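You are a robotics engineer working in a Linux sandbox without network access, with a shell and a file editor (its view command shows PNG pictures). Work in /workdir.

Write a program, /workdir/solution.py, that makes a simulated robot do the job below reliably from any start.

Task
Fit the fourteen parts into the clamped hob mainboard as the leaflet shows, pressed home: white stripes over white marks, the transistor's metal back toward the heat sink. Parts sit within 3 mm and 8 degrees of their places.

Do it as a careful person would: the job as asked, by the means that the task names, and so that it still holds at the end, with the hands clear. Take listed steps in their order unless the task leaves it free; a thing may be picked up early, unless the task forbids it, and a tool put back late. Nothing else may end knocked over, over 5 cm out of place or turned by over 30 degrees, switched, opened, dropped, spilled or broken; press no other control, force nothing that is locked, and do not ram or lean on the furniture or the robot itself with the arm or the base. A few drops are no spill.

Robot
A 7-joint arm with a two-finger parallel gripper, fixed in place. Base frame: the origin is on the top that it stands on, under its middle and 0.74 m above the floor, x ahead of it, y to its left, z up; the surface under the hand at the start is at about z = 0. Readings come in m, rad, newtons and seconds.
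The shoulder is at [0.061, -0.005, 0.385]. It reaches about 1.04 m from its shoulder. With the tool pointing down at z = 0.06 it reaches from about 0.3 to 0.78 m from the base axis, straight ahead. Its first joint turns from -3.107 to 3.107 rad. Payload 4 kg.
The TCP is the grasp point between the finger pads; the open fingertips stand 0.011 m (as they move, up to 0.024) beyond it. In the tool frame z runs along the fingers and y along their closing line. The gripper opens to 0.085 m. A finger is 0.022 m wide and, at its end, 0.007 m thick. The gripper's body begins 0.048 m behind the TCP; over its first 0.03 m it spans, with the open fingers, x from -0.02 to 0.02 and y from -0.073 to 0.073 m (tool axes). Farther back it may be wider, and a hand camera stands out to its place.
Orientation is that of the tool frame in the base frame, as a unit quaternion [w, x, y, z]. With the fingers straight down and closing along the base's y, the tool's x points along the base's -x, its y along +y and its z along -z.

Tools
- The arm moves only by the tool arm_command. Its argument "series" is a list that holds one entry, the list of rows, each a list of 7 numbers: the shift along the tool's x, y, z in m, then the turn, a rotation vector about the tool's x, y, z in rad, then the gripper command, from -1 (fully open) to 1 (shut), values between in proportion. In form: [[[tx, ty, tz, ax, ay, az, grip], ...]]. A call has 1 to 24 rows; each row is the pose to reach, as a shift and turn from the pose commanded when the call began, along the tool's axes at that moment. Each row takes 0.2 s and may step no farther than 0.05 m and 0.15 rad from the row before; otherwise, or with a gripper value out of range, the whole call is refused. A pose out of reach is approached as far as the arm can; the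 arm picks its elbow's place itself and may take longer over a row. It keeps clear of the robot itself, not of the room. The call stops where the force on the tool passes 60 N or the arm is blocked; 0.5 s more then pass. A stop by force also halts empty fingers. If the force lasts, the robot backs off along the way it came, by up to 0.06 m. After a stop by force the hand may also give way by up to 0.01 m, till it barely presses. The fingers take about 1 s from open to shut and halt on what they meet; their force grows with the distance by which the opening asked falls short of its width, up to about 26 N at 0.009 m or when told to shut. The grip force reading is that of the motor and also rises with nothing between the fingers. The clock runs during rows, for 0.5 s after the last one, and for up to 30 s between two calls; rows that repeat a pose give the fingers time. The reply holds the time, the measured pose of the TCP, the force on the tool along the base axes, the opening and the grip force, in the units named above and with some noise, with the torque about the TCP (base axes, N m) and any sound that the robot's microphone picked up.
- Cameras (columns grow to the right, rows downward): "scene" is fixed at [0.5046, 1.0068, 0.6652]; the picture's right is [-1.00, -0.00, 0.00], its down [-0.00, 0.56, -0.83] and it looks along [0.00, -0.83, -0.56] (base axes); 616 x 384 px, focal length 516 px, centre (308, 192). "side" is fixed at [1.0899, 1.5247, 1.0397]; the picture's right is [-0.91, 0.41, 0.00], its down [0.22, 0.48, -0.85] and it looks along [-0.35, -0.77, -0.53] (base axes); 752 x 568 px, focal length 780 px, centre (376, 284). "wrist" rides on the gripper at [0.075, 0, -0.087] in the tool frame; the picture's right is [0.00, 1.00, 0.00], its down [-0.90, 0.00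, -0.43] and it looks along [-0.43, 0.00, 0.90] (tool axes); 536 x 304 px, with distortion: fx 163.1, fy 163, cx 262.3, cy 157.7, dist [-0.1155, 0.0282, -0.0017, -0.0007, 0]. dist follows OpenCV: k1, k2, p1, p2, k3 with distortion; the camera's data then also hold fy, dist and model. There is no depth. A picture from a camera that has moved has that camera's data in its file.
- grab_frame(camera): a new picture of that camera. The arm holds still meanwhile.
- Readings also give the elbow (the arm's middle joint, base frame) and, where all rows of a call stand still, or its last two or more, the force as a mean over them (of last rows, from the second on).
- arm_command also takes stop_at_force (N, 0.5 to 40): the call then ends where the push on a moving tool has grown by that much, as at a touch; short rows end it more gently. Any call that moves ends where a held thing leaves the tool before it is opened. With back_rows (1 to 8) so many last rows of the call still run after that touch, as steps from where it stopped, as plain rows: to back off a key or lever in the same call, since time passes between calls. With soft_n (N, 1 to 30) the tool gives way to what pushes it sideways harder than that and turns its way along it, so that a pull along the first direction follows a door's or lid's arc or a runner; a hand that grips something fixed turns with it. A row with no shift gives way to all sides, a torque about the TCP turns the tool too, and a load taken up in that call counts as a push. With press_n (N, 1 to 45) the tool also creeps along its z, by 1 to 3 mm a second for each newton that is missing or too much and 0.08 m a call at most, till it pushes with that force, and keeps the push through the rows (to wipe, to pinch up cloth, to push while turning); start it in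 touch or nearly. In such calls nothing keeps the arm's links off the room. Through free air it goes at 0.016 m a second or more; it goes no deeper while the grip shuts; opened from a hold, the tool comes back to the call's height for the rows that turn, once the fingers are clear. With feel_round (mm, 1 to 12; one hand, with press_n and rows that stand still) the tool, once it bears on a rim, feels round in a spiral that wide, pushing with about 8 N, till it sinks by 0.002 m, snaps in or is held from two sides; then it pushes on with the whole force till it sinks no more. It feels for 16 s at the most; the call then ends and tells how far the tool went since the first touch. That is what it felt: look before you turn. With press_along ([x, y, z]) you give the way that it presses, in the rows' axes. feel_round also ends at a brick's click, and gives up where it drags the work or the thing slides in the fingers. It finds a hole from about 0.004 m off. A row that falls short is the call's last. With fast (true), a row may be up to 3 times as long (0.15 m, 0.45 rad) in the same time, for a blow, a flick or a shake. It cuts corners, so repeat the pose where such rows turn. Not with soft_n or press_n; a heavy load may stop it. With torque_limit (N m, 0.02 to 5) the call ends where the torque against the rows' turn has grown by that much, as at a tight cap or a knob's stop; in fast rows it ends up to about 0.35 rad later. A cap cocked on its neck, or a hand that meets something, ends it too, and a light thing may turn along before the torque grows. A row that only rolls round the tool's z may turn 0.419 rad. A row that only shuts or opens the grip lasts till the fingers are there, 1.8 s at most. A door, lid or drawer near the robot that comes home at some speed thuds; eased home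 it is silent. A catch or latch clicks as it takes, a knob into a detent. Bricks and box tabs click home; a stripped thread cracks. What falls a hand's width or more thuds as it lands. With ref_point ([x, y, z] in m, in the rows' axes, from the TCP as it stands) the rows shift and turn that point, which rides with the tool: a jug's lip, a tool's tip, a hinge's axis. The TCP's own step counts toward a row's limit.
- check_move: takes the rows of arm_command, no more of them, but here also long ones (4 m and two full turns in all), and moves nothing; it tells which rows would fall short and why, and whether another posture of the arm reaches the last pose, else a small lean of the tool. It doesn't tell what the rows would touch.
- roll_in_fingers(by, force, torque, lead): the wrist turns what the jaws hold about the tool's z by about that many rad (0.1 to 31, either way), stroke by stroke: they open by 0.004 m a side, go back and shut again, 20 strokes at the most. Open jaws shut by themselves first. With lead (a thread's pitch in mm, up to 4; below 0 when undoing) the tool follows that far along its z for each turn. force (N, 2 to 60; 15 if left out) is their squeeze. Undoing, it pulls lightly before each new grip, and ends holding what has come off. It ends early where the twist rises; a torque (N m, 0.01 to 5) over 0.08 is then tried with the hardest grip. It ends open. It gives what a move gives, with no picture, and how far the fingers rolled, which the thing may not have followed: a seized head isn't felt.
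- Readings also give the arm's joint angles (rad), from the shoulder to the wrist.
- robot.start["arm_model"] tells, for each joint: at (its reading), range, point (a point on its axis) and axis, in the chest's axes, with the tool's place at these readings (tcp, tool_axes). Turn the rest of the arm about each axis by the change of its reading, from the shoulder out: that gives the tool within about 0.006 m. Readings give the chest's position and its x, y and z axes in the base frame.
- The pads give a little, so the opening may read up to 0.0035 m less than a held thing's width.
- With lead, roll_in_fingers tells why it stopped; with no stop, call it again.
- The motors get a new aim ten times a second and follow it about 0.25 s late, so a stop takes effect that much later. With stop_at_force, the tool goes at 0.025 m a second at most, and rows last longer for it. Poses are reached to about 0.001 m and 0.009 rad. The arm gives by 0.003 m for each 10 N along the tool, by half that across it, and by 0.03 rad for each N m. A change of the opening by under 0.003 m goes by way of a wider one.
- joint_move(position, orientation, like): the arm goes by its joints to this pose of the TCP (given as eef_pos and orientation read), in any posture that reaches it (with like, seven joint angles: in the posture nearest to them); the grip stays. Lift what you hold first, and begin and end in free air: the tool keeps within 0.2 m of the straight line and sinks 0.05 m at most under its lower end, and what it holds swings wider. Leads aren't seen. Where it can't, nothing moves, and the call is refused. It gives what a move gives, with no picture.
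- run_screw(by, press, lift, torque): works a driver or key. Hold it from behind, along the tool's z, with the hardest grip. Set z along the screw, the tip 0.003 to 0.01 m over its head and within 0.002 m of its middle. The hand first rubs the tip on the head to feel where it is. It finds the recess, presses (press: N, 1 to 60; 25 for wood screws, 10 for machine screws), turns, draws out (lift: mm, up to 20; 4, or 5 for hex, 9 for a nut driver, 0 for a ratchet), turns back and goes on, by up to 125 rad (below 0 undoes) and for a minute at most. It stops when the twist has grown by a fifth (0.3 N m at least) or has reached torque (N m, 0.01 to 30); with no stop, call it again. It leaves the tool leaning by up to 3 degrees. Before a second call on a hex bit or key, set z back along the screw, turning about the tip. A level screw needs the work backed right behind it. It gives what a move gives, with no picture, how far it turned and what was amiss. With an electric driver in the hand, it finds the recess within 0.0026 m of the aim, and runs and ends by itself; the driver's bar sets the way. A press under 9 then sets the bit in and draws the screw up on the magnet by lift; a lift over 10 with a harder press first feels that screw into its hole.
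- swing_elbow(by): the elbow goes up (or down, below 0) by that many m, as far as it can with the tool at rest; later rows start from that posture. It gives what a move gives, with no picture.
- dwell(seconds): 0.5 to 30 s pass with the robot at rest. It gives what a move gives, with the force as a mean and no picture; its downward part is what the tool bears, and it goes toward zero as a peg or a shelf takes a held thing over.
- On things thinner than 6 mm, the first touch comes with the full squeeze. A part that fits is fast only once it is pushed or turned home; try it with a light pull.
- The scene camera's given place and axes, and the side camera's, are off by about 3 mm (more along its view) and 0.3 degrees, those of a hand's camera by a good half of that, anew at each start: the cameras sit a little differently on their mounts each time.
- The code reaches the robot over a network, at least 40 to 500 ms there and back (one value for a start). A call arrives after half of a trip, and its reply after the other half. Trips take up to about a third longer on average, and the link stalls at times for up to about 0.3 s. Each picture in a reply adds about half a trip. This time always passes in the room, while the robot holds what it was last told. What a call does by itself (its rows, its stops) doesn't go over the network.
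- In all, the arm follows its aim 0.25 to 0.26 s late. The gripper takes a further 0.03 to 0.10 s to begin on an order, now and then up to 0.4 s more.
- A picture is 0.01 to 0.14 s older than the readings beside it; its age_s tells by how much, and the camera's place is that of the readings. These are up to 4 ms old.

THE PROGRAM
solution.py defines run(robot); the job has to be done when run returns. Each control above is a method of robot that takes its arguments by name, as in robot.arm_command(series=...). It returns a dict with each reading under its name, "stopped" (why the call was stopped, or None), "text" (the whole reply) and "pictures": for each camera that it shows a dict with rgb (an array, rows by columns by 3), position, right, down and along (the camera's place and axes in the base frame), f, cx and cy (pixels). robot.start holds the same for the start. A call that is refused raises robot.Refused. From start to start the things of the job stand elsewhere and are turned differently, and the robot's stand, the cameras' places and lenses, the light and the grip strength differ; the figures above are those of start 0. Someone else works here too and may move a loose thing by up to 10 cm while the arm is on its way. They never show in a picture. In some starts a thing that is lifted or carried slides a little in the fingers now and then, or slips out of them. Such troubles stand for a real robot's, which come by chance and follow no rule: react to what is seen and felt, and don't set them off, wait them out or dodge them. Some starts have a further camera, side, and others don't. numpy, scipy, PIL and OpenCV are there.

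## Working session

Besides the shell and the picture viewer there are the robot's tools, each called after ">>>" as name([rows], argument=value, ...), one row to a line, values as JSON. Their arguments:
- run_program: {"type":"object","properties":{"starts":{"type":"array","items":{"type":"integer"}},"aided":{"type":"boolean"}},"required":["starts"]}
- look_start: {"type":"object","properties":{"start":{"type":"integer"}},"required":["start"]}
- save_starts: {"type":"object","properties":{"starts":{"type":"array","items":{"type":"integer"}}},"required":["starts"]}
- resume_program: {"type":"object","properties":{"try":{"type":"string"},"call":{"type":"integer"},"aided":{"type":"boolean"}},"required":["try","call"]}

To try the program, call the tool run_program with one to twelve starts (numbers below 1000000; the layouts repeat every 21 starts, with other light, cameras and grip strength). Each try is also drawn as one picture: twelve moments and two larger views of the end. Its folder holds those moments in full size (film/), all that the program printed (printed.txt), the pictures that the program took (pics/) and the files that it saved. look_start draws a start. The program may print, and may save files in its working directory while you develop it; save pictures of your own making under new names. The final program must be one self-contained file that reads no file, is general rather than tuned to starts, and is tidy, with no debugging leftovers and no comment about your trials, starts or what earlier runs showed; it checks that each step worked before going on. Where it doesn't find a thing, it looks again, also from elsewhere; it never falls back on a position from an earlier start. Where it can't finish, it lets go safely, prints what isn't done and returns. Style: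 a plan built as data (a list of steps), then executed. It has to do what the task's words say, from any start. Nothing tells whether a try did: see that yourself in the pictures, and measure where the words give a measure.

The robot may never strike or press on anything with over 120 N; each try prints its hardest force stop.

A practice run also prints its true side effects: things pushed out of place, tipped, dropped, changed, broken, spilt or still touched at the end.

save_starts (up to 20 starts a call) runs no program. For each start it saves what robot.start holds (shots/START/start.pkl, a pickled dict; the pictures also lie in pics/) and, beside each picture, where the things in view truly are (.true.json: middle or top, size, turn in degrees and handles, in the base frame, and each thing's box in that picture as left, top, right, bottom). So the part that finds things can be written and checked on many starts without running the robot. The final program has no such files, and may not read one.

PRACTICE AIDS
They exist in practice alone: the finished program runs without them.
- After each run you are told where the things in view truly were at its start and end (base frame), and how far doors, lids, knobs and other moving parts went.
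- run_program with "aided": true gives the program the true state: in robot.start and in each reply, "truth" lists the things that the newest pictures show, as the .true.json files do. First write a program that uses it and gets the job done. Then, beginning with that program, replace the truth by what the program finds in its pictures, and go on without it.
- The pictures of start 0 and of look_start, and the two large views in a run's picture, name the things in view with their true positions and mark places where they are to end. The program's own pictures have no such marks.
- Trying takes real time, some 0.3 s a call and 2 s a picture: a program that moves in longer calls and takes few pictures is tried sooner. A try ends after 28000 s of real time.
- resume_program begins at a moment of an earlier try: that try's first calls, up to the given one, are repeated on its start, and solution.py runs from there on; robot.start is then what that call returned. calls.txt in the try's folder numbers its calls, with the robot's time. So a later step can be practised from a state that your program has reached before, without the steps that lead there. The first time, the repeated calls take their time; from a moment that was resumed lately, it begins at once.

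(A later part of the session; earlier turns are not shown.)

```bash
cd /workdir && ls && wc -l src/*.py && cat dev/dbg.py dev/tail.py build.sh
```

```text
__pycache__
build.sh
debug.txt
dev
old
pics
runs
shots
solution.py
src
start0
tab.py
up.py
v
    90 src/a_geom.py
   203 src/b_parts.py
   200 src/c_arm.py
   127 src/d_world.py
   217 src/e_board.py
   195 src/f_sight.py
   169 src/g_scene.py
   116 src/g_travel.py
   182 src/h_plan.py
   382 src/i_job.py
  1881 total
import pickle, time, sys, traceback
np.set_printoptions(precision=4,suppress=True,linewidth=200,legacy='1.25')
LOG=[]; NOTES=[]; TRUTH={}
DBG=open('debug.txt','w')
def debug(*a): print('#%d'%len(LOG),*a,file=DBG,flush=True)
TN={'heat sink':'heat sink','transistor':'power transistor','rectifier':'rectifier module','black capacitor':'black film capacitor','ring choke':'ring choke','transformer':'small transformer','grey capacitor':'grey film capacitor','control card':'control card','relay':'white relay','yellow capacitor':'yellow film capacitor','fuse':'ceramic fuse','buzzer':'buzzer','purple can':'purple can capacitor','blue can':'blue can capacitor'}
def pose_text(scene,part,T): L=inverse(scene.floor())@T; return 'at %s up %s yaw %d'%((apply(L,part.middle)*1000).round(1).tolist(),L[2,:3].round(2).tolist(),np.arctan2(L[1,0],L[0,0])/DEG)
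def truth_off(scene,part):
    t=TRUTH.get(TN[part.name]); return 0 if t is None else np.linalg.norm(apply(part.pose,part.centre)-t['centre'])
def truth_text(scene,part,T):
    t=TRUTH.get(TN[part.name])
    if t is None: return ''
    return 'ERR %s dyaw %d tilt %d/%d'%(((apply(T,part.centre)-t['centre'])*1000).round(1).tolist(),(np.arctan2(T[1,0],T[0,0])/DEG-t['yaw']+90)%360-90,np.arccos(np.clip(T[2,2],-1,1))/DEG,t['tilt'])
def tag(p,job): p.call=len(LOG); p.meta=(len(LOG),job.arm.pose.copy(),job.arm.width); return p
def note(kind,job,part,pictures):
    s=job.scene
    NOTES.append(dict(kind=kind,call=len(LOG),part=part and part.name,pics=[p.meta for p in pictures],gains=job.gains,mount=job.mount,board=s.board.pose,table=(s.table.solids[0].outline,s.table.pose),foams=[f.pose for f in s.foams],tall=[t.pose for t in s.tall],wall=s.tall[1].centre,clutter=s.clutter,poses={p.name:(p.pose,p.fitted) for p in s.parts},truth=dict(TRUTH)))
class Rec:
    def __init__(s,robot):
        s.r=robot; s.start=robot.start; s.Refused=robot.Refused
        for t in s.start.get('truth',[]): TRUTH[t['name']]=t
    def __getattr__(s,name):
        def f(**k):
            try: r=getattr(s.r,name)(**k)
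            except s.Refused as e: LOG.append((name,k,{})); debug('REFUSED',name,e); raise
            LOG.append((name,k,{a:b for a,b in r.items() if a!='pictures'}))
            for t in r.get('truth',[]): TRUTH[t['name']]=t
            if r.get('stopped') and 'stop_at_force' not in k: debug('STOP',r['stopped'],r['force'])
            if r.get('heard') and r['heard']!='snap': debug('HEARD',r['heard'])
            return r
        return f

_run=run
def run(robot):
    t0=time.time()
    try: _run(Rec(robot))
    except Exception: traceback.print_exc(file=sys.stdout); traceback.print_exc(file=DBG)
    finally:
        pickle.dump((LOG,NOTES),open('log.pkl','wb')); print('cpu',round(time.process_time()),'wall',round(time.time()-t0),'calls',len(LOG))
#!/bin/bash
cd /workdir; cat src/a_geom.py dev/dbg.py $(ls src/[b-z]_*.py) "$@" dev/tail.py > solution.py; python3 -m py_compile solution.py
```

```bash
cd /workdir && cat src/i_job.py
```

```text
# ---------------------------------------------------------------- the job

CLOSE = (0.065, 0.08, 0.1, 0.125, 0.16, 0.2, 0.26)
ATTEMPTS = 12


class Trouble(Exception):
    pass


class Job:
    def __init__(self, robot):
        self.robot, self.arm, self.scene = robot, Arm(robot), Scene()
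        self.gains, self.mount, self.overview, self.surveys = np.ones(3), np.zeros(6), [], 0
        self.camera = inverse(self.arm.pose) @ Picture(robot.start['pictures']['wrist'], self.gains).pose

    # ---- looking

    def picture(self, balance=False):
        data = self.robot.grab_frame(camera='wrist')['pictures']['wrist']
        self.gains = white_balance(data['rgb']) if balance else self.gains
        return tag(Picture(data, self.gains, Thing(hand_solids(self.arm.width), self.arm.pose)).mounted(self.mount), self)

    def look(self, target, direction, radius, distances, cover=0.0, balance=False):
        """A picture of this place in a list, or none; all that is lower than the cover counts as in the way."""
        obstacles = self.scene.obstacles()
        obstacles.table += cover
        goal = viewpoint(self.arm, self.camera, target, unit(direction), radius, distances, obstacles)
        if goal is None:
            debug('NO VIEW', target, direction)
            return []
        if not travel(self.arm, goal, obstacles, LOOK_OPENING):
            debug('NO TRAVEL', target, direction, self.arm.stopped)
            self.arm.rise(0.03)
            return []
        return [self.picture(balance)]

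    def find_board(self):
        scene, arm = self.scene, self.arm
        data = self.robot.start['pictures']['scene']
        guesses = [pose[:3, 3] for vote, pose in boards_in(Picture(data, white_balance(data['rgb'])), (0.1, 0), 1.6) if vote > 0.55]
        guesses += [arm.kinematics.pose([azimuth, 0.38, 0, 0, 0, 0])[:3, 3] for azimuth in (0, -0.8, -1.6, 0.8, 1.6)]
        arm.rise(max(0, 0.34 - arm.aim[2, 3]))
        for place in guesses:
            for picture in self.look(place, Z, 0.13, (0.45,), 0.28, balance=True):
                vote, pose = boards_in(picture, place, 0.8)[0]
                debug('board', round(vote, 2), pose[:3, 3])
                if vote > 0.6:
                    scene.board.pose = pose
                    scene.tall.append(Thing([block('any', 3000, 100, 0, 900, y=300)], scene.floor()))
                    return
        raise Trouble('the board is not to be seen')

    def map_table(self):
        """From high up, find the leaflet, the wall and the foam blocks."""
        self.overview = []
        for places in (((-0.42, 0.05), (0, 0), (0.42, 0.05)), ((0.3, -0.15), (-0.3, -0.15), (-0.5, 0.1))):
            for u, v in places:
                self.overview += self.look(apply(self.scene.floor(), (u, v, 0)), Z, 0.13, (0.42, 0.48), 0.28)
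            if self.overview and self.scene.map_out(self.overview):
                return
        if len(self.scene.tall) < 3:
            raise Trouble('the table is not to be seen')

    def measure_board(self):
        """Find the board's exact place and the camera's mounting error from the holes."""
        scene, holes = self.scene, np.vstack([part.pins + part.seat for part in self.scene.parts])
        for swerve in (0, 1.0, 2.0):
            pictures = self.look(scene.board.pose[:3, 3], Z, 0.09, (0.22, 0.26, 0.3), 0.05)
            for vote, pose in boards_in(pictures[0], scene.board.pose[:3, 3], 0.4)[:1] if pictures else ():
                scene.board.pose = pose if vote > 0.6 else scene.board.pose
            for u, way in ((-0.05, -0.35 * Y), (0.05, 0.4 * X), (0.03, -0.4 * Y), (-0.03, -0.4 * X)):
                direction = scene.board.pose[:3, :3] @ (Z + turn(swerve * Z) @ way)
                pictures += self.look(apply(scene.board.pose, (u, 0, 0)), direction, 0.065, (0.14, 0.17, 0.21), 0.05)
            if len(pictures) > 2:
                board, mount, share = calibrate(pictures, scene.board.pose, holes)
                debug('CAL', board[:3, 3], mount * 1000, share)
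                if share > 0.45:
                    scene.board.pose, self.mount = board, mount
                    return
        raise Trouble("the board's holes are not to be seen")

    def survey(self):
        """Look the table over and find all loose parts anew."""
        scene, pictures = self.scene, []
        if self.surveys:
            self.map_table()
        du, dv, lower = ((0, 0, 0), (0.05, 0.04, 0.04), (-0.05, -0.04, 0.04))[self.surveys % 3]
        self.surveys += 1
        for u, v in ((-0.14, -0.16), (-0.4, -0.16), (-0.4, 0.16), (-0.14, 0.08), (0.14, 0.08), (0.4, 0.16), (0.42, -0.08), (0.14, -0.12)):
            place = apply(scene.floor(), (u + du, v + dv, 0.01))
            pictures += self.look(place, Z, 0.07, np.array([0.21, 0.26, 0.33]) - lower, UNSEEN_HEIGHT * (self.surveys == 1))
        for foam in scene.foams:
            front = turn(0.5 * np.sign(du) * Z) @ -scene.board.pose[:3, 1]
            pictures += self.look(foam.pose[:3, 3], Z + 0.9 * front, 0.07, (0.16, 0.2, 0.25), 0.05)
        scene.map_out([picture.mounted(self.mount) for picture in self.overview] + pictures)
        for part in scene.loose():
            part.lose(None)
        scene.spot(pictures, scene.loose())
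        scene.find_clutter(pictures)
        note('survey', self, None, self.overview + pictures)
        debug('   errors', [(part.name, truth_text(scene, part, part.pose)[:28]) for part in scene.parts if part.pose is not None and truth_off(scene, part) > 0.008])
        debug('SURVEY', self.arm.reply['time'], len(pictures), [part.name for part in scene.parts if part.pose is None], len(scene.clutter))

    def search(self, part):
        """Look for a lost part round where it was last, and else all over the table."""
        place, part.lost_at = part.lost_at, None
        if place is not None:
            place, pictures = np.r_[place[:2], 0.01], []
            for lean in tube_skin(0.5, [1], 3):
                pictures += self.look(place, lean, 0.09, (0.19, 0.23, 0.28), 0.05)
            self.scene.spot(pictures, [part], 0.22, place, (0.36, 0.36))
            note('search', self, part, pictures)
        if part.pose is None:
            self.survey()
        if part.pose is None:
            raise Trouble('it is not to be seen')

    def inspect(self, part):
        """Find the part's exact pose from close by, and correct those of its neighbours."""
        scene, pictures, guess = self.scene, [], None
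        if part.pose is None:
            self.search(part)
        side = unit(part.pose[:3, 1 if part.shape != 'rod' and abs(part.pose[2, 2]) > 0.7 else 2] * (1, 1, 0))
        side = np.cross(Z, part.pose[:3, 0]) if part.shape == 'rod' else side
        for directions in ((Z, side, -side), (np.cross(Z, side), np.cross(side, Z))):
            for direction in directions:
                pictures += self.look(apply(part.pose, part.middle), direction + 0.8 * Z, part.radius, CLOSE)
            for _ in range(2):
                place = apply(part.pose, part.middle)
                guess = scene.judge(part, place, pictures, 5)
                if guess is None or guess.fit < 0.12:
                    break
                part.pose = guess.pose
                if np.linalg.norm(apply(part.pose, part.middle) - place) < 8 * MM:
                    break
            debug('inspect', part.name, len(pictures), guess and (round(guess.fit, 2), round(guess.match, 2), round(guess.lead, 3), guess.leaning, pose_text(scene, part, guess.pose), truth_text(scene, part, guess.pose)))
            note('inspect', self, part, pictures)
            if guess is None or guess.fit < 0.12 or guess.match > 0.4 and guess.lead > part.lead and len(pictures) > 2:
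                break
        place = apply(part.pose, part.middle)
        if guess is None or guess.fit < 0.2 or guess.match < 0.25:
            part.lose(place if all(np.linalg.norm(place - other) > 0.03 for other in part.missed) else None)
            part.missed.append(place)
            raise Trouble('it is not where it seemed to be')
        doubtful = [other for other in scene.loose() if other is not part]
        for other in scene.loose_near(part.pose, part, 0.06):
            better = scene.judge(other, apply(other.pose, other.middle), pictures, 3)
            if better and better.fit > 0.3:
                other.pose = better.pose
                doubtful.remove(other)
        before = [other.pose for other in doubtful]
        scene.spot(pictures, doubtful, 0.33, place, (0.14, 0.14))
        [debug('RELOCATED', other.name, pose_text(scene, other, other.pose), truth_text(scene, other, other.pose)) for other, pose in zip(doubtful, before) if other.pose is not pose]
        return guess

    # ---- handling

    def approach(self, goal, obstacles, opening=None, load=()):
        """Bring the tool to rest straight above the goal, clear of everything."""
        arm = self.arm
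        points = np.vstack([HAND, finger_points(arm.width if opening is None else opening), np.reshape(load, (-1, 3))])
        hover = obstacles.above(goal, points, 10 * MM)
        if not travel(arm, hover, obstacles, opening, load, [goal]):
            raise Trouble(arm.stopped or 'the arm finds no way there')
        return hover[2, 3] - goal[2, 3]

    def descend(self, goal, point, heights, force=3):
        """Bring this point of the tool down to these heights over its goal in turn; tells whether nothing was met."""
        for height in heights:
            ok = self.arm.steer(shifted(goal, Z * height * MM), point, step=4 * MM, stop_at_force=force)
            debug('  descend', height, (-self.arm.miss(goal, point) * 1000).round(1), round(gap(goal, self.arm.pose)[1], 3), ok)
            if not ok:
                return False
        return True

    def pick(self, part, move):
        """Take the part up; gives its pose in the tool's frame."""
        arm, grip, goal = self.arm, move.grip, move.source @ move.grip.hand
        opening, tips = min(grip.width + 2 * move.play, STROKE), Z * fingertip(grip.width)
        rise = self.approach(goal, self.scene.obstacles(), opening)
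        match = self.scene.match(part, part.pose, [self.picture()])
        debug('hover', match, arm.width, opening)
        part.doubted = match is not None and match < 0.05 and not part.doubted
        if part.doubted:
            raise Trouble('it has been moved')
        self.descend(goal, tips, (rise / MM - 5, 3, 0))
        if arm.pose[2, 3] > goal[2, 3] + 3 * MM:
            debug('early', (arm.pose[:3, 3] - goal[:3, 3]) * 1000, arm.force)
            arm.rise(rise)
            raise Trouble('the fingers met something')
        if not arm.stopped and np.linalg.norm(arm.miss(goal, tips)) > 0.6 * MM:
            self.descend(goal, tips, [0])
        arm.open_to(0, wait=1)
        off = inverse(goal) @ arm.pose
        debug('shut', arm.width, grip.width, off[:3, 3] * 1000, arm.force)
        if not -3.5 * MM - PIN * abs(grip.hand[2, 1]) < arm.width - grip.width < 3 * MM:
            arm.open_to(max(opening, arm.width + 4 * MM))
            arm.rise(rise)
            raise Trouble('the fingers did not shut on it as they should')
        arm.rise(rise)
        return inverse(grip.hand @ frame(turn(turn_vector(off[:3, :3]) * Y), off[:3, 3] * (1, 0, 1)))

    def carry(self, part, held, pose):
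        """Bring the held part to rest above this pose; gives the tool's pose for it, and the height above that."""
        self.check_hold(part)
        goal = pose @ inverse(held)
        try:
            return goal, self.approach(goal, self.scene.obstacles([part]), load=apply(held, part.skin))
        finally:
            self.check_hold(part)

    def check_hold(self, part):
        if self.arm.width < 1.5 * MM or 'left the tool' in str(self.arm.stopped):
            part.lose(self.arm.pose[:3, 3])
            self.arm.open_to(LOOK_OPENING)
            self.arm.rise(0.02)
            raise Trouble('it slipped out of the fingers')

    def let_go(self, play, rise):
        arm = self.arm
        arm.ease_off()
        arm.open_to(min(arm.width + 2 * play + MM, STROKE))
        arm.rise(rise)

    def set_down(self, part, held, pose):
        goal, rise = self.carry(part, held, pose)
        if self.descend(goal, apply(held, part.middle), [2], 2):
            self.arm.move(shifted(self.arm.aim, -12 * MM * Z), step=MM, rest=0, stop_at_force=2)
        debug('down', (self.arm.pose[:3, 3] - goal[:3, 3]) * 1000, self.arm.force, self.arm.stopped)
        part.pose = self.arm.pose @ held
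        self.let_go(PLAY, rise)

    def feel_holes(self, home, pins):
        """Stroke the pins lightly over the board; tells whether holes hold them from both sides."""
        arm, across = self.arm, unit(home[:3, 1] * (1, 1, 0))
        for number, offset in enumerate((0, 1.7, -1.7, 3.4, -3.4)):
            start = -arm.miss(home, pins)[2] / MM
            goal = shifted(home, np.cross(Z, across) * offset * MM)
            if self.descend(goal, pins, (max(start, 13), 9) if number == 0 else (start, 9)):
                arm.move(shifted(arm.aim, -10 * MM * Z), step=0.7 * MM, rest=0, stop_at_force=2.5)
            was_held, way = False, 1
            for stroke in range(4):
                arm.ease_off(1.4)
                arm.move(shifted(arm.aim, across * way * (2.4 if was_held or stroke == 0 else 4.8) * MM), step=0.8 * MM, rest=3)
                held = -way * arm.force @ across > 1.3 + 0.7 * max(arm.force[2], 0)
                debug('  stroke', offset, way, (-arm.miss(home, pins) * 1000 @ np.c_[across, np.cross(Z, across), Z]).round(1), (arm.force @ np.c_[across, np.cross(Z, across), Z]).round(1), arm.reply['wrist_torque'][2], held)
                if held and was_held:
                    arm.ease_off(1.4)
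                    return True
                if stroke and not held and not was_held:
                    break
                was_held, way = held, -way
            arm.ease_off()
            arm.rise(4 * MM)
        return False

    def push_home(self, part, seat):
        """Press the part that stands in its holes or on its clips home with the shut fingertips."""
        arm = self.arm
        home, tip = Planner(self.scene, arm.kinematics, part).pressing(seat, arm.aim)
        rise = self.approach(home, self.scene.obstacles(), 0)
        if self.descend(home, tip, (rise / MM, -arm.miss(home, tip)[2] / MM - 6)):
            arm.move(shifted(arm.aim, Z * arm.miss(home, tip)[2]), step=MM, rest=0, stop_at_force=2.5)
        debug('top touch', (-arm.miss(home, tip) * 1000).round(1), bool(arm.stopped), round(np.arccos(-home[2, 2]) / DEG))
        for force, options in ((10, {}), (14, {'feel_round': 1.5}), (22, {}), (30, {})) if arm.stopped else ():
            if not arm.snapped and arm.miss(home, tip)[2] < MM:
                arm.press(force, **options)
                debug('top press', force, (-arm.miss(home, tip) * 1000).round(1), arm.force, arm.snapped)
        arm.rise(rise + max(arm.force[2], 0) / STIFFNESS)

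    def finish(self, part, seat):
        """Press the released part home unless it has snapped in already."""
        if not self.arm.snapped:
            self.push_home(part, seat)
        if not self.arm.snapped:
            raise Trouble('it did not snap home')
        part.pose, part.fitted = seat, True

    def plug_in(self, part, held, seat):
        """Feel the pins into their holes and press the part home."""
        arm, pins = self.arm, apply(held, -PIN * Z)
        home, rise = self.carry(part, held, seat)
        arm.snapped = False
        if not self.feel_holes(home, pins):
            arm.rise(rise)
            raise Trouble('the pins do not find their holes')
        arm.press(9)
        debug('pressed', (-arm.miss(home, pins) * 1000).round(1), arm.force, arm.reply['wrist_torque'][2], arm.snapped)
        part.pose = shifted(seat, Z * PIN * (not arm.snapped))
        self.let_go(TIGHT_PLAY, rise)
        self.finish(part, seat)

    def clip_in(self, part, held, over):
        """Lay the fuse on its clips and press it in."""
        arm = self.arm
        goal, rise = self.carry(part, held, over)
        arm.snapped = False
        if self.descend(goal, apply(held, part.middle), (7, 4, 3)):
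            arm.move(shifted(arm.aim, -8 * MM * Z), step=MM, rest=0, stop_at_force=2)
        debug('on clips', (arm.pose[:3, 3] - goal[:3, 3]) * 1000, arm.force)
        part.pose = shifted(over, -2 * MM * Z)
        self.let_go(TIGHT_PLAY, rise)
        self.finish(part, shifted(self.scene.seats(part)[0], 2 * MM * Z))

    def transfer(self, part, move, finish):
        """Pick the part up and finish with it; if that fails, it goes back to where it was."""
        origin = part.pose
        debug('move', part.name, finish.__name__, round(move.score, 1), round(move.grip.hold, 1), move.grip.width, move.play, (move.grip.hand[:3, :3]).round(1)[:, 1:].T.tolist(), pose_text(self.scene, part, move.goal))
        part.failed.append(move.grip.hand[:3, :3])
        held = self.pick(part, move)
        try:
            finish(part, held, move.goal)
        except Trouble:
            if self.arm.grip == 1 and self.arm.width > 1.5 * MM:
                self.set_down(part, held, origin)
            raise
        part.failed.pop()

    def set_aside(self, part, on_side=False):
        move = Planner(self.scene, self.arm.kinematics, part).staging(on_side)
        if move:
            self.transfer(part, move, self.set_down)
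            part.failed = []
            part.rested.append(move.goal[2, :3])
        return move is not None

    def advance(self, part):
        """Bring the part one move nearer to being fitted."""
        scene, seat = self.scene, self.scene.seats(part)[0]
        for other in scene.loose_near(seat, part, 14 * MM)[:1]:
            self.inspect(other)
            if other in scene.loose_near(seat, part, 14 * MM) and self.set_aside(other):
                return
        guess = self.inspect(part)
        blind = part.shape == 'can' and part.pose[2, 2] > 0.9 and guess.lead < 0.02
        askew = guess.leaning and (abs(part.pose[2, 0]) > 0.1 or part.shape == 'can')
        planner = Planner(scene, self.arm.kinematics, part)
        moves = [] if askew or blind else planner.fittings(part.pose, planner.obstacles)
        if (not moves or moves[0].score < 6) and self.set_aside(part, blind):
            return
        if moves:
            return self.transfer(part, moves[0], self.clip_in if part.shape == 'rod' else self.plug_in)
        for other in scene.loose_near(part.pose, part, 0.05) + scene.loose_near(seat, part, 0.05):
            self.inspect(other)
            if self.set_aside(other):
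                return
        part.lose(None)
        raise Trouble('the fingers find no hold on it')

    def fit(self, name):
        part = next(part for part in self.scene.parts if part.name == name)
        for _ in range(ATTEMPTS):
            debug('=====', name, self.arm.reply['time'])
            try:
                self.advance(part)
            except Trouble as trouble:
                print(f'{name}: {trouble}; trying again')
                debug('TROUBLE', trouble)
            if part.fitted:
                return
        raise Trouble(f'the {name} is not fitted')

    def withdraw(self):
        self.arm.rise(max(0, 0.16 - self.arm.aim[2, 3]))


def run(robot):
    job = Job(robot)
    plan = [(job.find_board,), (job.map_table,), (job.measure_board,), (job.survey,),
            *[(job.fit, part.name) for part in job.scene.parts]]
    for action, *arguments in plan:
        try:
            action(*arguments)
        except Trouble as trouble:
            print(f'Not done: {trouble}')
            if action != job.fit:
                break
    job.withdraw()
    print('Not fitted:', [part.name for part in job.scene.parts if not part.fitted])
```

```bash
cd /workdir && cat src/a_geom.py src/b_parts.py src/c_arm.py
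```

```text
import collections
import functools
import itertools
from dataclasses import dataclass

import cv2
import numpy as np
from scipy.optimize import least_squares
from scipy.spatial import ConvexHull
from scipy.spatial.transform import Rotation

MM = 0.001
DEG = np.pi / 180
X, Y, Z = np.eye(3)


# ---------------------------------------------------------------- geometry

def unit(v):
    return np.asarray(v, float) / (np.linalg.norm(v) + 1e-12)


def turn(vector):
    return cv2.Rodrigues(np.asarray(vector, float))[0]


def turn_vector(R):
    return Rotation.from_matrix(R).as_rotvec()


def wrap(angle):
    return (angle + np.pi) % (2 * np.pi) - np.pi


def frame(R=None, at=(0, 0, 0)):
    T = np.eye(4)
    T[:3, 3] = at
    if R is not None:
        T[:3, :3] = R
    return T


def inverse(T):
    return frame(T[:3, :3].T, -T[:3, :3].T @ T[:3, 3])


def apply(T, points):
    return np.asarray(points) @ T[:3, :3].T + T[:3, 3]


def shifted(T, by):
    return frame(T[:3, :3], T[:3, 3] + by)


def turned(T, vector, about):
    R = turn(vector)
    return frame(R @ T[:3, :3], about + R @ (T[:3, 3] - about))


def gap(A, B):
    """Distance and angle between two poses."""
    return np.linalg.norm(A[:3, 3] - B[:3, 3]), np.linalg.norm(turn_vector(A[:3, :3].T @ B[:3, :3]))


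def between(A, B, s):
    R = A[:3, :3] @ turn(s * turn_vector(A[:3, :3].T @ B[:3, :3]))
    return frame(R, A[:3, 3] + s * (B[:3, 3] - A[:3, 3]))


def swing(a, b):
    """The smallest rotation that takes direction a to direction b."""
    axis = np.cross(a, b)
    angle = np.arctan2(np.linalg.norm(axis), np.dot(a, b))
    return turn(angle * unit(axis if angle < 3.1415 else np.cross(a, X if abs(a[0]) < 0.9 else Y)))


def lattice(*axes):
    return np.array(list(itertools.product(*axes)), float)


def box_skin(low, high, step):
    """Points on the surface of a box."""
    points = lattice(*[np.linspace(a, b, int(np.ceil((b - a) / step)) + 1) for a, b in zip(low, high)])
    return points[(np.isclose(points, low) | np.isclose(points, high)).any(1)]


def tube_skin(radius, heights, count=14):
    angles = np.arange(count) * 2 * np.pi / count
    return np.array([[radius * np.cos(a), radius * np.sin(a), z] for z in heights for a in angles])



# ---------------------------------------------------------------- what things look like, in mm

PIN = 6 * MM
BOARD_SIZE = np.array([216, 133]) * MM
BOARD_TOP = 20 * MM
FOAM_SIZE = np.array([190, 146]) * MM
FOAM_TOP = 14 * MM
LEAFLET_FOOT = np.array([420, 193]) * MM
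LEAFLET_SLANT = 27 * DEG
SHARP = ('black', 'brown', 'grey', 'white', 'yellow', 'green', 'blue', 'purple')


class Solid:
    """A convex prism of one paint: an outline across one axis, and its ends along that axis."""

    def __init__(self, paint, outline, low, high, axis=2):
        self.paint, self.ends = paint, np.array([low, high]) * MM
        self.outline = np.array(outline, float) * MM
        self.axes = np.eye(3)[[i for i in range(3) if i != axis] + [axis]]
        self.edges = np.roll(self.outline, -1, 0) - self.outline
        self.out = np.array([unit(edge[::-1] * (1, -1)) for edge in self.edges])
        self.out *= np.sign(self.out[0] @ (self.outline[0] - self.outline.mean(0)))
        self.normals = np.vstack([np.c_[self.out, 0 * self.out[:, 0]], -Z, Z]) @ self.axes
        self.offsets = np.r_[(self.out * self.outline).sum(1), self.ends * (-1, 1)]
        self.corners = np.array([(*corner, end) for corner in self.outline for end in self.ends]) @ self.axes

    def patches(self, step):
        """Small pieces of the faces, and strips along their edges, as rows of middle and normal times area."""
        def spread(low, high):
            count = max(1, round(abs(high - low) / step))
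            return low + (high - low) * (np.arange(count) + 0.5) / count

        def rows(flat, heights, normal, area):
            points = np.array([(*point, height) for point in flat for height in heights])
            return np.c_[points @ self.axes, np.tile(normal @ self.axes * area / len(points), (len(points), 1))]

        cap = lattice(*map(spread, self.outline.min(0), self.outline.max(0)))
        cap = cap[(cap @ self.out.T <= self.offsets[:-2]).all(1)]
        lids, heights, tall = list(zip(self.ends[:, None], (-Z, Z))), spread(*self.ends), np.ptp(self.ends)
        faces, strips = [rows(cap, end, way, cv2.contourArea(np.float32(self.outline))) for end, way in lids], []
        for i, (corner, edge) in enumerate(zip(self.outline, self.edges)):
            length, out = np.linalg.norm(edge), np.r_[self.out[i], 0]
            line = corner + np.outer(spread(0, length), edge / length)
            faces.append(rows(line, heights, out, length * tall))
            strips += [rows(line, end, normal, length * MM) for end, way in lids for normal in (way, out)]
            if self.out[i] @ self.out[i - 1] < 0.8:
                strips += [rows([corner], heights, np.r_[self.out[k], 0], tall * MM) for k in (i, i - 1)]
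        return [(self.paint, np.vstack(faces))] + [('edge', np.vstack(strips))] * (self.paint in SHARP)


def block(paint, length, width, low, high, x=0, y=0):
    return Solid(paint, np.array([(-1, -1), (1, -1), (1, 1), (-1, 1)]) * (length / 2, width / 2) + (x, y), low, high)


def arc(radius, start=0, end=337.5, count=16):
    angles = np.linspace(start, end, count) * DEG
    return radius * np.c_[np.cos(angles), np.sin(angles)]


class Thing:
    """Solids that move together."""

    def __init__(self, solids, pose=None):
        self.solids, self.pose = solids, pose
        self.normals = np.vstack([solid.normals for solid in solids]).astype(np.float32)
        self.offsets = np.concatenate([solid.offsets for solid in solids]).astype(np.float32)
        self.starts = np.cumsum([0] + [len(solid.offsets) for solid in solids[:-1]])
        self.corners = np.vstack([solid.corners for solid in solids])
        self.centre = (self.corners.min(0) + self.corners.max(0)) / 2
        self.radius = np.linalg.norm(self.corners - self.centre, axis=1).max()

    def cast(self, eye, rays):
        """For rays from the eye, in the thing's own frame: how far along each it is met, by each solid."""
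        along = self.normals @ rays.T.astype(np.float32) + np.float32(1e-12)
        reach = (self.offsets - self.normals @ eye.astype(np.float32))[:, None] / along
        enter = np.maximum.reduceat(np.where(along < 0, reach, -np.inf), self.starts)
        leave = np.minimum.reduceat(np.where(along < 0, np.inf, reach), self.starts)
        return np.where((enter < leave) & (enter > 0), enter, np.inf)

    def boxes(self):
        bounds = [(solid.corners.min(0), solid.corners.max(0)) for solid in self.solids]
        return [(self.pose @ frame(at=(low + high) / 2), (high - low) / 2) for low, high in bounds]


class Part(Thing):
    """A part's own frame has its origin under the body's middle, z up and x along the board when it is fitted."""

    def __init__(self, name, seat, pins, solids, shape='box', turns=(0, 180), stands=False):
        self.name, self.shape, self.turns, self.stands = name, shape, turns, stands
        self.fitted, self.doubted, self.lost_at = False, False, None
        self.missed, self.failed, self.rested = [], [], []
        self.lead = 0.03 if turns == (0,) else 0.008
        self.seat = np.r_[np.array(seat) * MM, 0]
        body = np.vstack([solid.corners for solid in solids])
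        self.size = np.r_[2 * np.abs(body[:, :2]).max(0), body[:, 2].max()]
        self.middle = Z * self.size[2] / 2
        pins = [np.append(pin, 0)[:2] for pin in pins]
        self.pins = np.array([(*pin, 0) for pin in pins]).reshape(-1, 3) * MM
        super().__init__(solids + [block('pin', 0.6, 0.6, -PIN / MM, -0.5, *pin) for pin in pins])
        self.paints = sorted({'edge'} | {solid.paint for solid in self.solids})
        self.fine, self.coarse = self.surface(self.radius / 14), self.surface(self.radius / 6)
        areas = np.bincount(self.fine[2], np.linalg.norm(self.fine[1], axis=1), len(self.paints))
        self.telling = max((area * (1 if paint == 'black' else 3), paint) for area, paint in zip(areas, self.paints) if paint in PAINTS)[1]
        self.hull = self.corners[ConvexHull(self.corners).vertices]
        self.skin = np.vstack([self.coarse[0][::4], self.hull])
        self.rests = self.balances()

    def boxes(self):
        return [(self.pose @ frame(at=self.middle), self.size / 2)]

    def lose(self, place):
        self.pose, self.fitted, self.lost_at = None, False, place

    def balances(self):
        """The directions in the part's frame that may point up when it lies still on a level surface."""
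        planes = ConvexHull(self.hull).equations
        normals, heights = planes[:, :3], -planes[:, :3] @ self.middle - planes[:, 3]
        steady = ((normals * heights[:, None]) @ normals.T - heights < 1e-5).all(1)
        ups = [Z] if self.shape == 'rod' else [Z, -Z, Y, X] if self.shape == 'can' else [Z, -Z]
        for up in -normals[steady][np.argsort(heights[steady])] if self.shape != 'rod' else ():
            if abs(up[2]) < 0.95 and all((turn(angle * DEG * Z) @ up) @ other < 0.9 for angle in self.turns for other in ups[2:]):
                ups.append(up)
        return ups

    def surface(self, step):
        """The middles, the normals times the areas, and the paints' numbers of patches that cover the part."""
        patches = [item for solid in self.solids for item in solid.patches(step)]
        paints = np.concatenate([[self.paints.index(paint)] * len(rows) for paint, rows in patches])
        points, areas = np.hsplit(np.vstack([rows for _, rows in patches]).astype(np.float32), 2)
        outside = points + 0.02 * MM * areas / np.linalg.norm(areas, axis=1, keepdims=True)
        bare = np.maximum.reduceat(outside @ self.normals.T - self.offsets, self.starts, 1).min(1) > 0
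        return points[bare], areas[bare], paints[bare]


def printed_box(paint, length, width, height):
    return [block(paint, length, width, 0, height), block('print', 0.65 * length, 4.5, height - 0.1, height + 0.05)]


def can_capacitor(paint, radius, height):
    stripe = np.vstack([arc(radius + 0.3, 148, 212, 4), [(-0.62 * radius, -0.3 * radius), (-0.62 * radius, 0.3 * radius)]])
    return [Solid(paint, arc(radius), 0, height), Solid('white', stripe, 3, height + 0.05),
            Solid('any', arc(0.6 * radius), 1, height + 0.1)]


def parts_list():
    """The parts in the leaflet's order, with their seats on the board."""
    return [
        Part('heat sink', (-56, 42), (-28, 28),
             [block('metal', 80, 28, 0, 5)] + [block(*fin, x) for x in np.linspace(-39.2, 39.2, 13)
                                               for fin in (('metal', 1.6, 27.8, 4, 31.9), ('ridge', 0.8, 28, 5, 32))], stands=True),
        Part('transistor', (-82, 23), (-5.4, 0, 5.4),
             [block('black', 16, 3.6, 0, 21, y=-0.7), block('any', 15.5, 1.4, 0, 20.9, y=1.8), block('ridge', 15, 0.6, 20, 21, y=1.8)], turns=(0,)),
        Part('rectifier', (-36, 23), (-12.5, -2.5, 5, 12.5),
             [Solid('brown', [(-15, 0), (15, 0), (15, 20), (-10, 20), (-15, 15)], -2.5, 2.5, 1)], turns=(0,)),
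        Part('black capacitor', (80, 42), (-15, 15), printed_box('black', 36, 17, 28)),
        Part('ring choke', (24, 42), (-8, 8),
             [block('black', 26, 14, 0, 3), Solid('copper', arc(16.5) + (0, 19.5), -4.5, 4.5, 1),
              Solid('copper', arc(13.5) + (0, 19.5), -7.9, 7.9, 1), Solid('any', arc(7) + (0, 19.5), -8, 8, 1)], 'ring'),
        Part('transformer', (78, 0), ((-6, -6), (6, -6), (-6, 6), (6, 6)),
             [block('black', 17, 17, 0, 2), block('black', 21, 7, 2, 21), block('red', 13.5, 19, 3.5, 18)], stands=True),
        Part('grey capacitor', (20, 0), (-13, 13), printed_box('grey', 32, 19, 30)),
        Part('control card', (-58, -6), (-12, 5, 12),
             [block('black', 30, 4, 0, 4), block('green', 40, 1.6, 4, 28), block('black', 18, 2, 11, 21, -5, -1.8),
              block('any', 10, 0.4, 9, 23, 11, -1)], turns=(0,)),
        Part('relay', (4, -42), (-6, 6), printed_box('white', 19, 16, 16)),
        Part('yellow capacitor', (-34, -42), (-10.5, 10.5), printed_box('yellow', 27, 13, 22)),
        Part('fuse', (-82, -42), (), [Solid(paint, arc(3.15, 0, 330, 12) + (0, 3.15), low, high, 0) for paint, low, high in
                                      (('metal', -16, -10), ('white', -10, 10), ('metal', 10, 16))], 'rod'),
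        Part('buzzer', (93, -42), (-5, 5), [Solid('black', arc(8), 0, 14), Solid('brass', arc(1.9), 1, 14.05)], 'can'),
        Part('purple can', (64, -42), (-2.5, 2.5), can_capacitor('purple', 6, 21), 'can', turns=(0,)),
        Part('blue can', (36, -42), (-3.75, 3.75), can_capacitor('blue', 7.5, 25), 'can', turns=(0,)),
    ]


def board_solids():
    return [block('slate', 253, 147, -20, -1.5), block('orange', 216, 133, -2, 0),
            *[block('any', 14, 14, -2, 3, x) for x in (-112, 112)], *[block('any', 7, 10, 0, 11, x, -42) for x in (-94, -70)],
            block('white', 9, 18, -1, 0.05, 29, -42), block('white', 8, 16, -1, 0.05, 58, -42)]


def foam_solids():
    length, width = FOAM_SIZE / MM
    return [block('pink', length, width, -2, 0), block('shade', length + 1, width + 1, -FOAM_TOP / MM, -1)]


def leaflet_solids():
    """A block whose front is the leaflet's slanting face."""
    return [block('any', LEAFLET_FOOT[0] / MM + 4, 174, 0, 302, y=84)]


def stand_solids():
    return [block('any', 220, 360, -5, 105, 20, 45), block('any', 120, 120, 0, 500, 60), block('any', 220, 220, 0, 60)]


def hand_solids(width):
    """Generous bounds of what the hand hides from its camera."""
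    tip, inner = fingertip(width) / MM, width / 2 / MM
    fingers = [block('any', length, thick + 1, tip - 40, tip - short, y=side * (inner + back + thick / 2))
               for side in (-1, 1) for length, thick, back, short in ((23, 7, 0, -0.5), (16, 7, 7, 6))]
    return fingers + [Solid('any', [(-inner - 17, tip - 33), (inner + 17, tip - 33), (85, -66), (85, -80), (-85, -80), (-85, -66)],
                            -20, 20, 0)]

# ---------------------------------------------------------------- the arm

STROKE = 0.085
LOOK_OPENING = 0.02
STIFFNESS = 2300
DOWNWARD = np.diag([1.0, -1.0, -1.0])


def fingertip(width):
    """How far the fingertips stand beyond the TCP at this opening."""
    link = 0.05715
    return 0.011 + link * (np.sqrt(1 - (width / 2 / link - 0.1045) ** 2) - 0.769)


def grip_for(opening):
    return float(np.clip(1 - 2 * opening / STROKE, -1, 1))


class Kinematics:
    def __init__(self, start):
        model, chest = start['arm_model'], np.array(start['chest position'])
        self.zero, self.limits = np.array(model['at']), np.array(model['range'])
        self.points = np.array(model['point']) + chest
        self.axes = np.array([unit(axis) for axis in model['axis']])
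        self.tool = frame(Rotation.from_matrix(np.array(model['tool_axes']).T).as_matrix(), model['tcp'] + chest)
        self.skew = np.array([np.cross(np.eye(3), axis) for axis in self.axes])
        tool, points, _ = self.forward(np.zeros(7))
        self.shoulder = np.array([*points[0, :2], points[1, 2]])
        self.upper, self.lower, self.hand = np.diff([*points[[1, 3, 5], 2], tool[2, 3]])

    def forward(self, joints):
        delta = (np.asarray(joints) - self.zero)[:, None, None]
        turns = np.eye(3) + np.sin(delta) * self.skew + (1 - np.cos(delta)) * self.skew @ self.skew
        R, t, points, axes = np.eye(3), np.zeros(3), np.empty((7, 3)), np.empty((7, 3))
        for i in range(7):
            points[i], axes[i] = R @ self.points[i] + t, R @ self.axes[i]
            R = R @ turns[i]
            t = points[i] - R @ self.points[i]
        return frame(R, t) @ self.tool, points, axes

    def margin(self, joints):
        return np.minimum(joints - self.limits[:, 0], self.limits[:, 1] - joints).min(-1)

    def postures(self, T):
        """Postures with the elbow up that put the tool at T, as (ease, joints), the easiest first."""
        reach = T[:3, 3] - self.hand * T[:3, 2] - self.shoulder
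        length = np.linalg.norm(reach)
        if not 0.262 < length < self.upper + self.lower - 0.012 or np.hypot(*reach[:2]) < 0.15:
            return []
        ahead = reach / length
        up = unit(Z - ahead * ahead[2])
        cosine = (self.upper ** 2 + length ** 2 - self.lower ** 2) / (2 * self.upper * length)
        found = []
        for swivel in (0, 0.35, -0.35, 0.7, -0.7):
            arm = cosine * ahead + np.sqrt(1 - cosine ** 2) * turn(swivel * ahead) @ up
            forearm = (reach - self.upper * arm) / self.lower
            j1, j2 = np.arctan2(arm[1], arm[0]), np.arccos(arm[2])
            R = turn(j1 * Z) @ turn(j2 * Y)
            x, y, z = R.T @ forearm
            j3, j4 = -np.arctan2(y, x), np.arccos(np.clip(z, -1, 1))
            W = (R @ turn(-j3 * Z) @ turn(j4 * Y)).T @ T[:3, :3] @ np.diag([-1, -1, 1])
            for side in (1, -1):
                j5, j6 = -np.arctan2(side * W[1, 2], side * W[0, 2]), side * np.arccos(np.clip(W[2, 2], -1, 1))
                j7 = -np.arctan2(side * W[2, 1], -side * W[2, 0])
                joints = np.array([j1, j2, j3, j4, j5, j6, j7])
                room = self.margin(joints)
                if room > 0.08 and abs(j5) < 2.1:
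                    found.append((min(room, 0.5) - 0.3 * abs(swivel) - 0.03 * abs(j5), joints))
        return sorted(found, key=lambda item: -item[0])

    def track(self, joints, poses):
        """The posture in which the least joint motion through these poses ends, or None if it meets a limit."""
        for T in poses:
            for _ in range(6):
                tool, points, axes = self.forward(joints)
                miss = np.r_[T[:3, 3] - tool[:3, 3], 0.3 * cv2.Rodrigues(T[:3, :3] @ tool[:3, :3].T)[0].ravel()]
                if np.linalg.norm(miss) < 2 * MM:
                    break
                jacobian = np.vstack([np.cross(axes, tool[:3, 3] - points).T, 0.3 * axes.T])
                step = jacobian.T @ np.linalg.solve(jacobian @ jacobian.T + 1e-4 * np.eye(6), miss)
                joints = joints + step * min(1, 0.25 / np.abs(step).max())
            if self.margin(joints) < 0.04 or np.linalg.norm(miss) > 5 * MM or points[3, 2] < 0.36:
                return None
        return joints

    def ease(self, T):
        found = self.postures(T)
        return found[0][0] if found else -np.inf

    def bearing(self, T):
        """A pose as azimuth, radius, height, lean and roll about the arm's column."""
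        x, y = T[:2, 3] - self.shoulder[:2]
        azimuth = np.arctan2(y, x)
        R = turn(-azimuth * Z) @ T[:3, :3]
        lean = swing(-Z, R[:, 2])
        level = lean.T @ R
        return np.array([azimuth, np.hypot(x, y), T[2, 3], *turn_vector(lean)[:2], np.arctan2(level[1, 0], level[0, 0])])

    def pose(self, bearing):
        azimuth, radius, height, lean_x, lean_y, roll = bearing
        R = turn(azimuth * Z) @ turn([lean_x, lean_y, 0]) @ turn(roll * Z) @ DOWNWARD
        return frame(R, [*(self.shoulder[:2] + radius * np.array([np.cos(azimuth), np.sin(azimuth)])), height])


class Arm:
    def __init__(self, robot):
        self.robot, self.kinematics, self.grip, self.snapped = robot, Kinematics(robot.start), -1.0, False
        self.read(robot.start)
        self.aim = self.pose

    def read(self, reply):
        w, x, y, z = reply['orientation']
        self.pose = frame(Rotation.from_quat([x, y, z, w]).as_matrix(), reply['eef_pos'])
        self.joints, self.force = np.array(reply['joint angles']), np.array(reply.get('mean force', reply['force']))
        self.width, self.stopped, self.reply = reply['width'], reply['stopped'], reply
        heard = str(reply.get('heard'))
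        self.snapped = (self.snapped or 'snap' in heard) and heard.rfind('pop') <= heard.rfind('snap')

    def rows(self, poses, grips):
        steps = [inverse(self.aim) @ T for T in poses]
        return [[*map(float, S[:3, 3]), *map(float, turn_vector(S[:3, :3])), float(g)] for S, g in zip(steps, grips)]

    def follow(self, poses, grips=None, **options):
        """Run the tool through these poses; tells whether it got to the last one."""
        grips = [self.grip] * len(poses) if grips is None else grips
        for i in range(0, len(poses), 22):
            batch, width = poses[i:i + 22], self.width
            self.read(self.robot.arm_command(series=[self.rows(batch, grips[i:i + 22])], **options))
            self.aim, self.grip = batch[-1], grips[i + len(batch) - 1]
            short = 'out of reach' in self.reply['text']
            if self.stopped or short or 'press_n' in options:
                self.aim = self.pose
            if 'left the tool' in str(self.stopped) and (self.grip < 1 or abs(self.width - width) < 2 * MM):
                k = i + int(np.argmin([np.dot(gap(T, self.pose), (1, 0.2)) for T in batch]))
                onto = self.line(self.aim, poses[k])
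                return self.follow(onto + poses[k + 1:], [grips[k]] * len(onto) + grips[k + 1:], **options)
            if self.stopped or short:
                return False
        return True

    def line(self, start, end, step=0.045, angle=0.13):
        distance, turning = gap(start, end)
        count = max(1, int(np.ceil(max(distance / step, turning / angle))))
        return [between(start, end, (k + 1) / count) for k in range(count)]

    def move(self, T, step=0.045, rest=1, **options):
        return self.follow(self.line(self.aim, T, step) + [T] * rest, **options)

    def open_to(self, width, wait=0):
        self.follow([self.aim] * (1 + wait), [grip_for(width)] * (1 + wait))

    def rest(self):
        """Wait until the tool has caught up with its aim; tells whether it is about there."""
        for _ in range(3):
            before = self.pose
            if gap(before, self.aim)[0] > 1.8 * MM:
                self.follow([self.aim])
            if gap(before, self.pose)[0] < 0.5 * MM:
                break
        away = gap(self.pose, self.aim)[0]
        self.aim = self.pose if away > 2.5 * MM else self.aim
        return away < 0.015

    def rise(self, height):
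        """Go straight up, also past a stop."""
        goal = shifted(self.aim, Z * height)
        if height > 0 and not self.move(goal, step=0.008 if height < 0.07 else 0.03, rest=0):
            self.move(shifted(self.aim, Z * max(goal[2, 3] - self.aim[2, 3], 0)), step=0.008, rest=0)

    def ease_off(self, push=0.0):
        """Give way to the forces on the tool, but for this push downward."""
        for _ in range(4):
            excess = self.force - push * Z
            if np.abs(excess).max() < 0.9:
                break
            self.move(shifted(self.aim, excess * (np.abs(excess) > 0.7) / STIFFNESS), rest=2)

    def press(self, force, rows=7, **options):
        """Push straight down; tells whether something has snapped home."""
        self.follow([self.aim] * rows, press_n=force, press_along=(-self.aim[2, :3]).tolist(), **options)
        return self.snapped

    def miss(self, T, point):
        return apply(T, point) - apply(self.pose, point)

    def steer(self, T, point, **options):
        """Move so that this point of the tool comes to where it is at T; a slight turn is left as it is."""
        twist = turn_vector(T[:3, :3] @ self.pose[:3, :3].T)
        aim = turned(self.aim, twist * (np.linalg.norm(twist) > 0.016), apply(self.aim, point))
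        return self.move(shifted(aim, self.miss(T, point)), **options)

    def jump(self, T, joints):
        x, y, z, w = map(float, Rotation.from_matrix(T[:3, :3]).as_quat())
        try:
            self.read(self.robot.joint_move(position=T[:3, 3].tolist(), orientation=[w, x, y, z], like=joints.tolist()))
        except self.robot.Refused:
            return False
        self.aim = self.pose
        return not self.stopped
```

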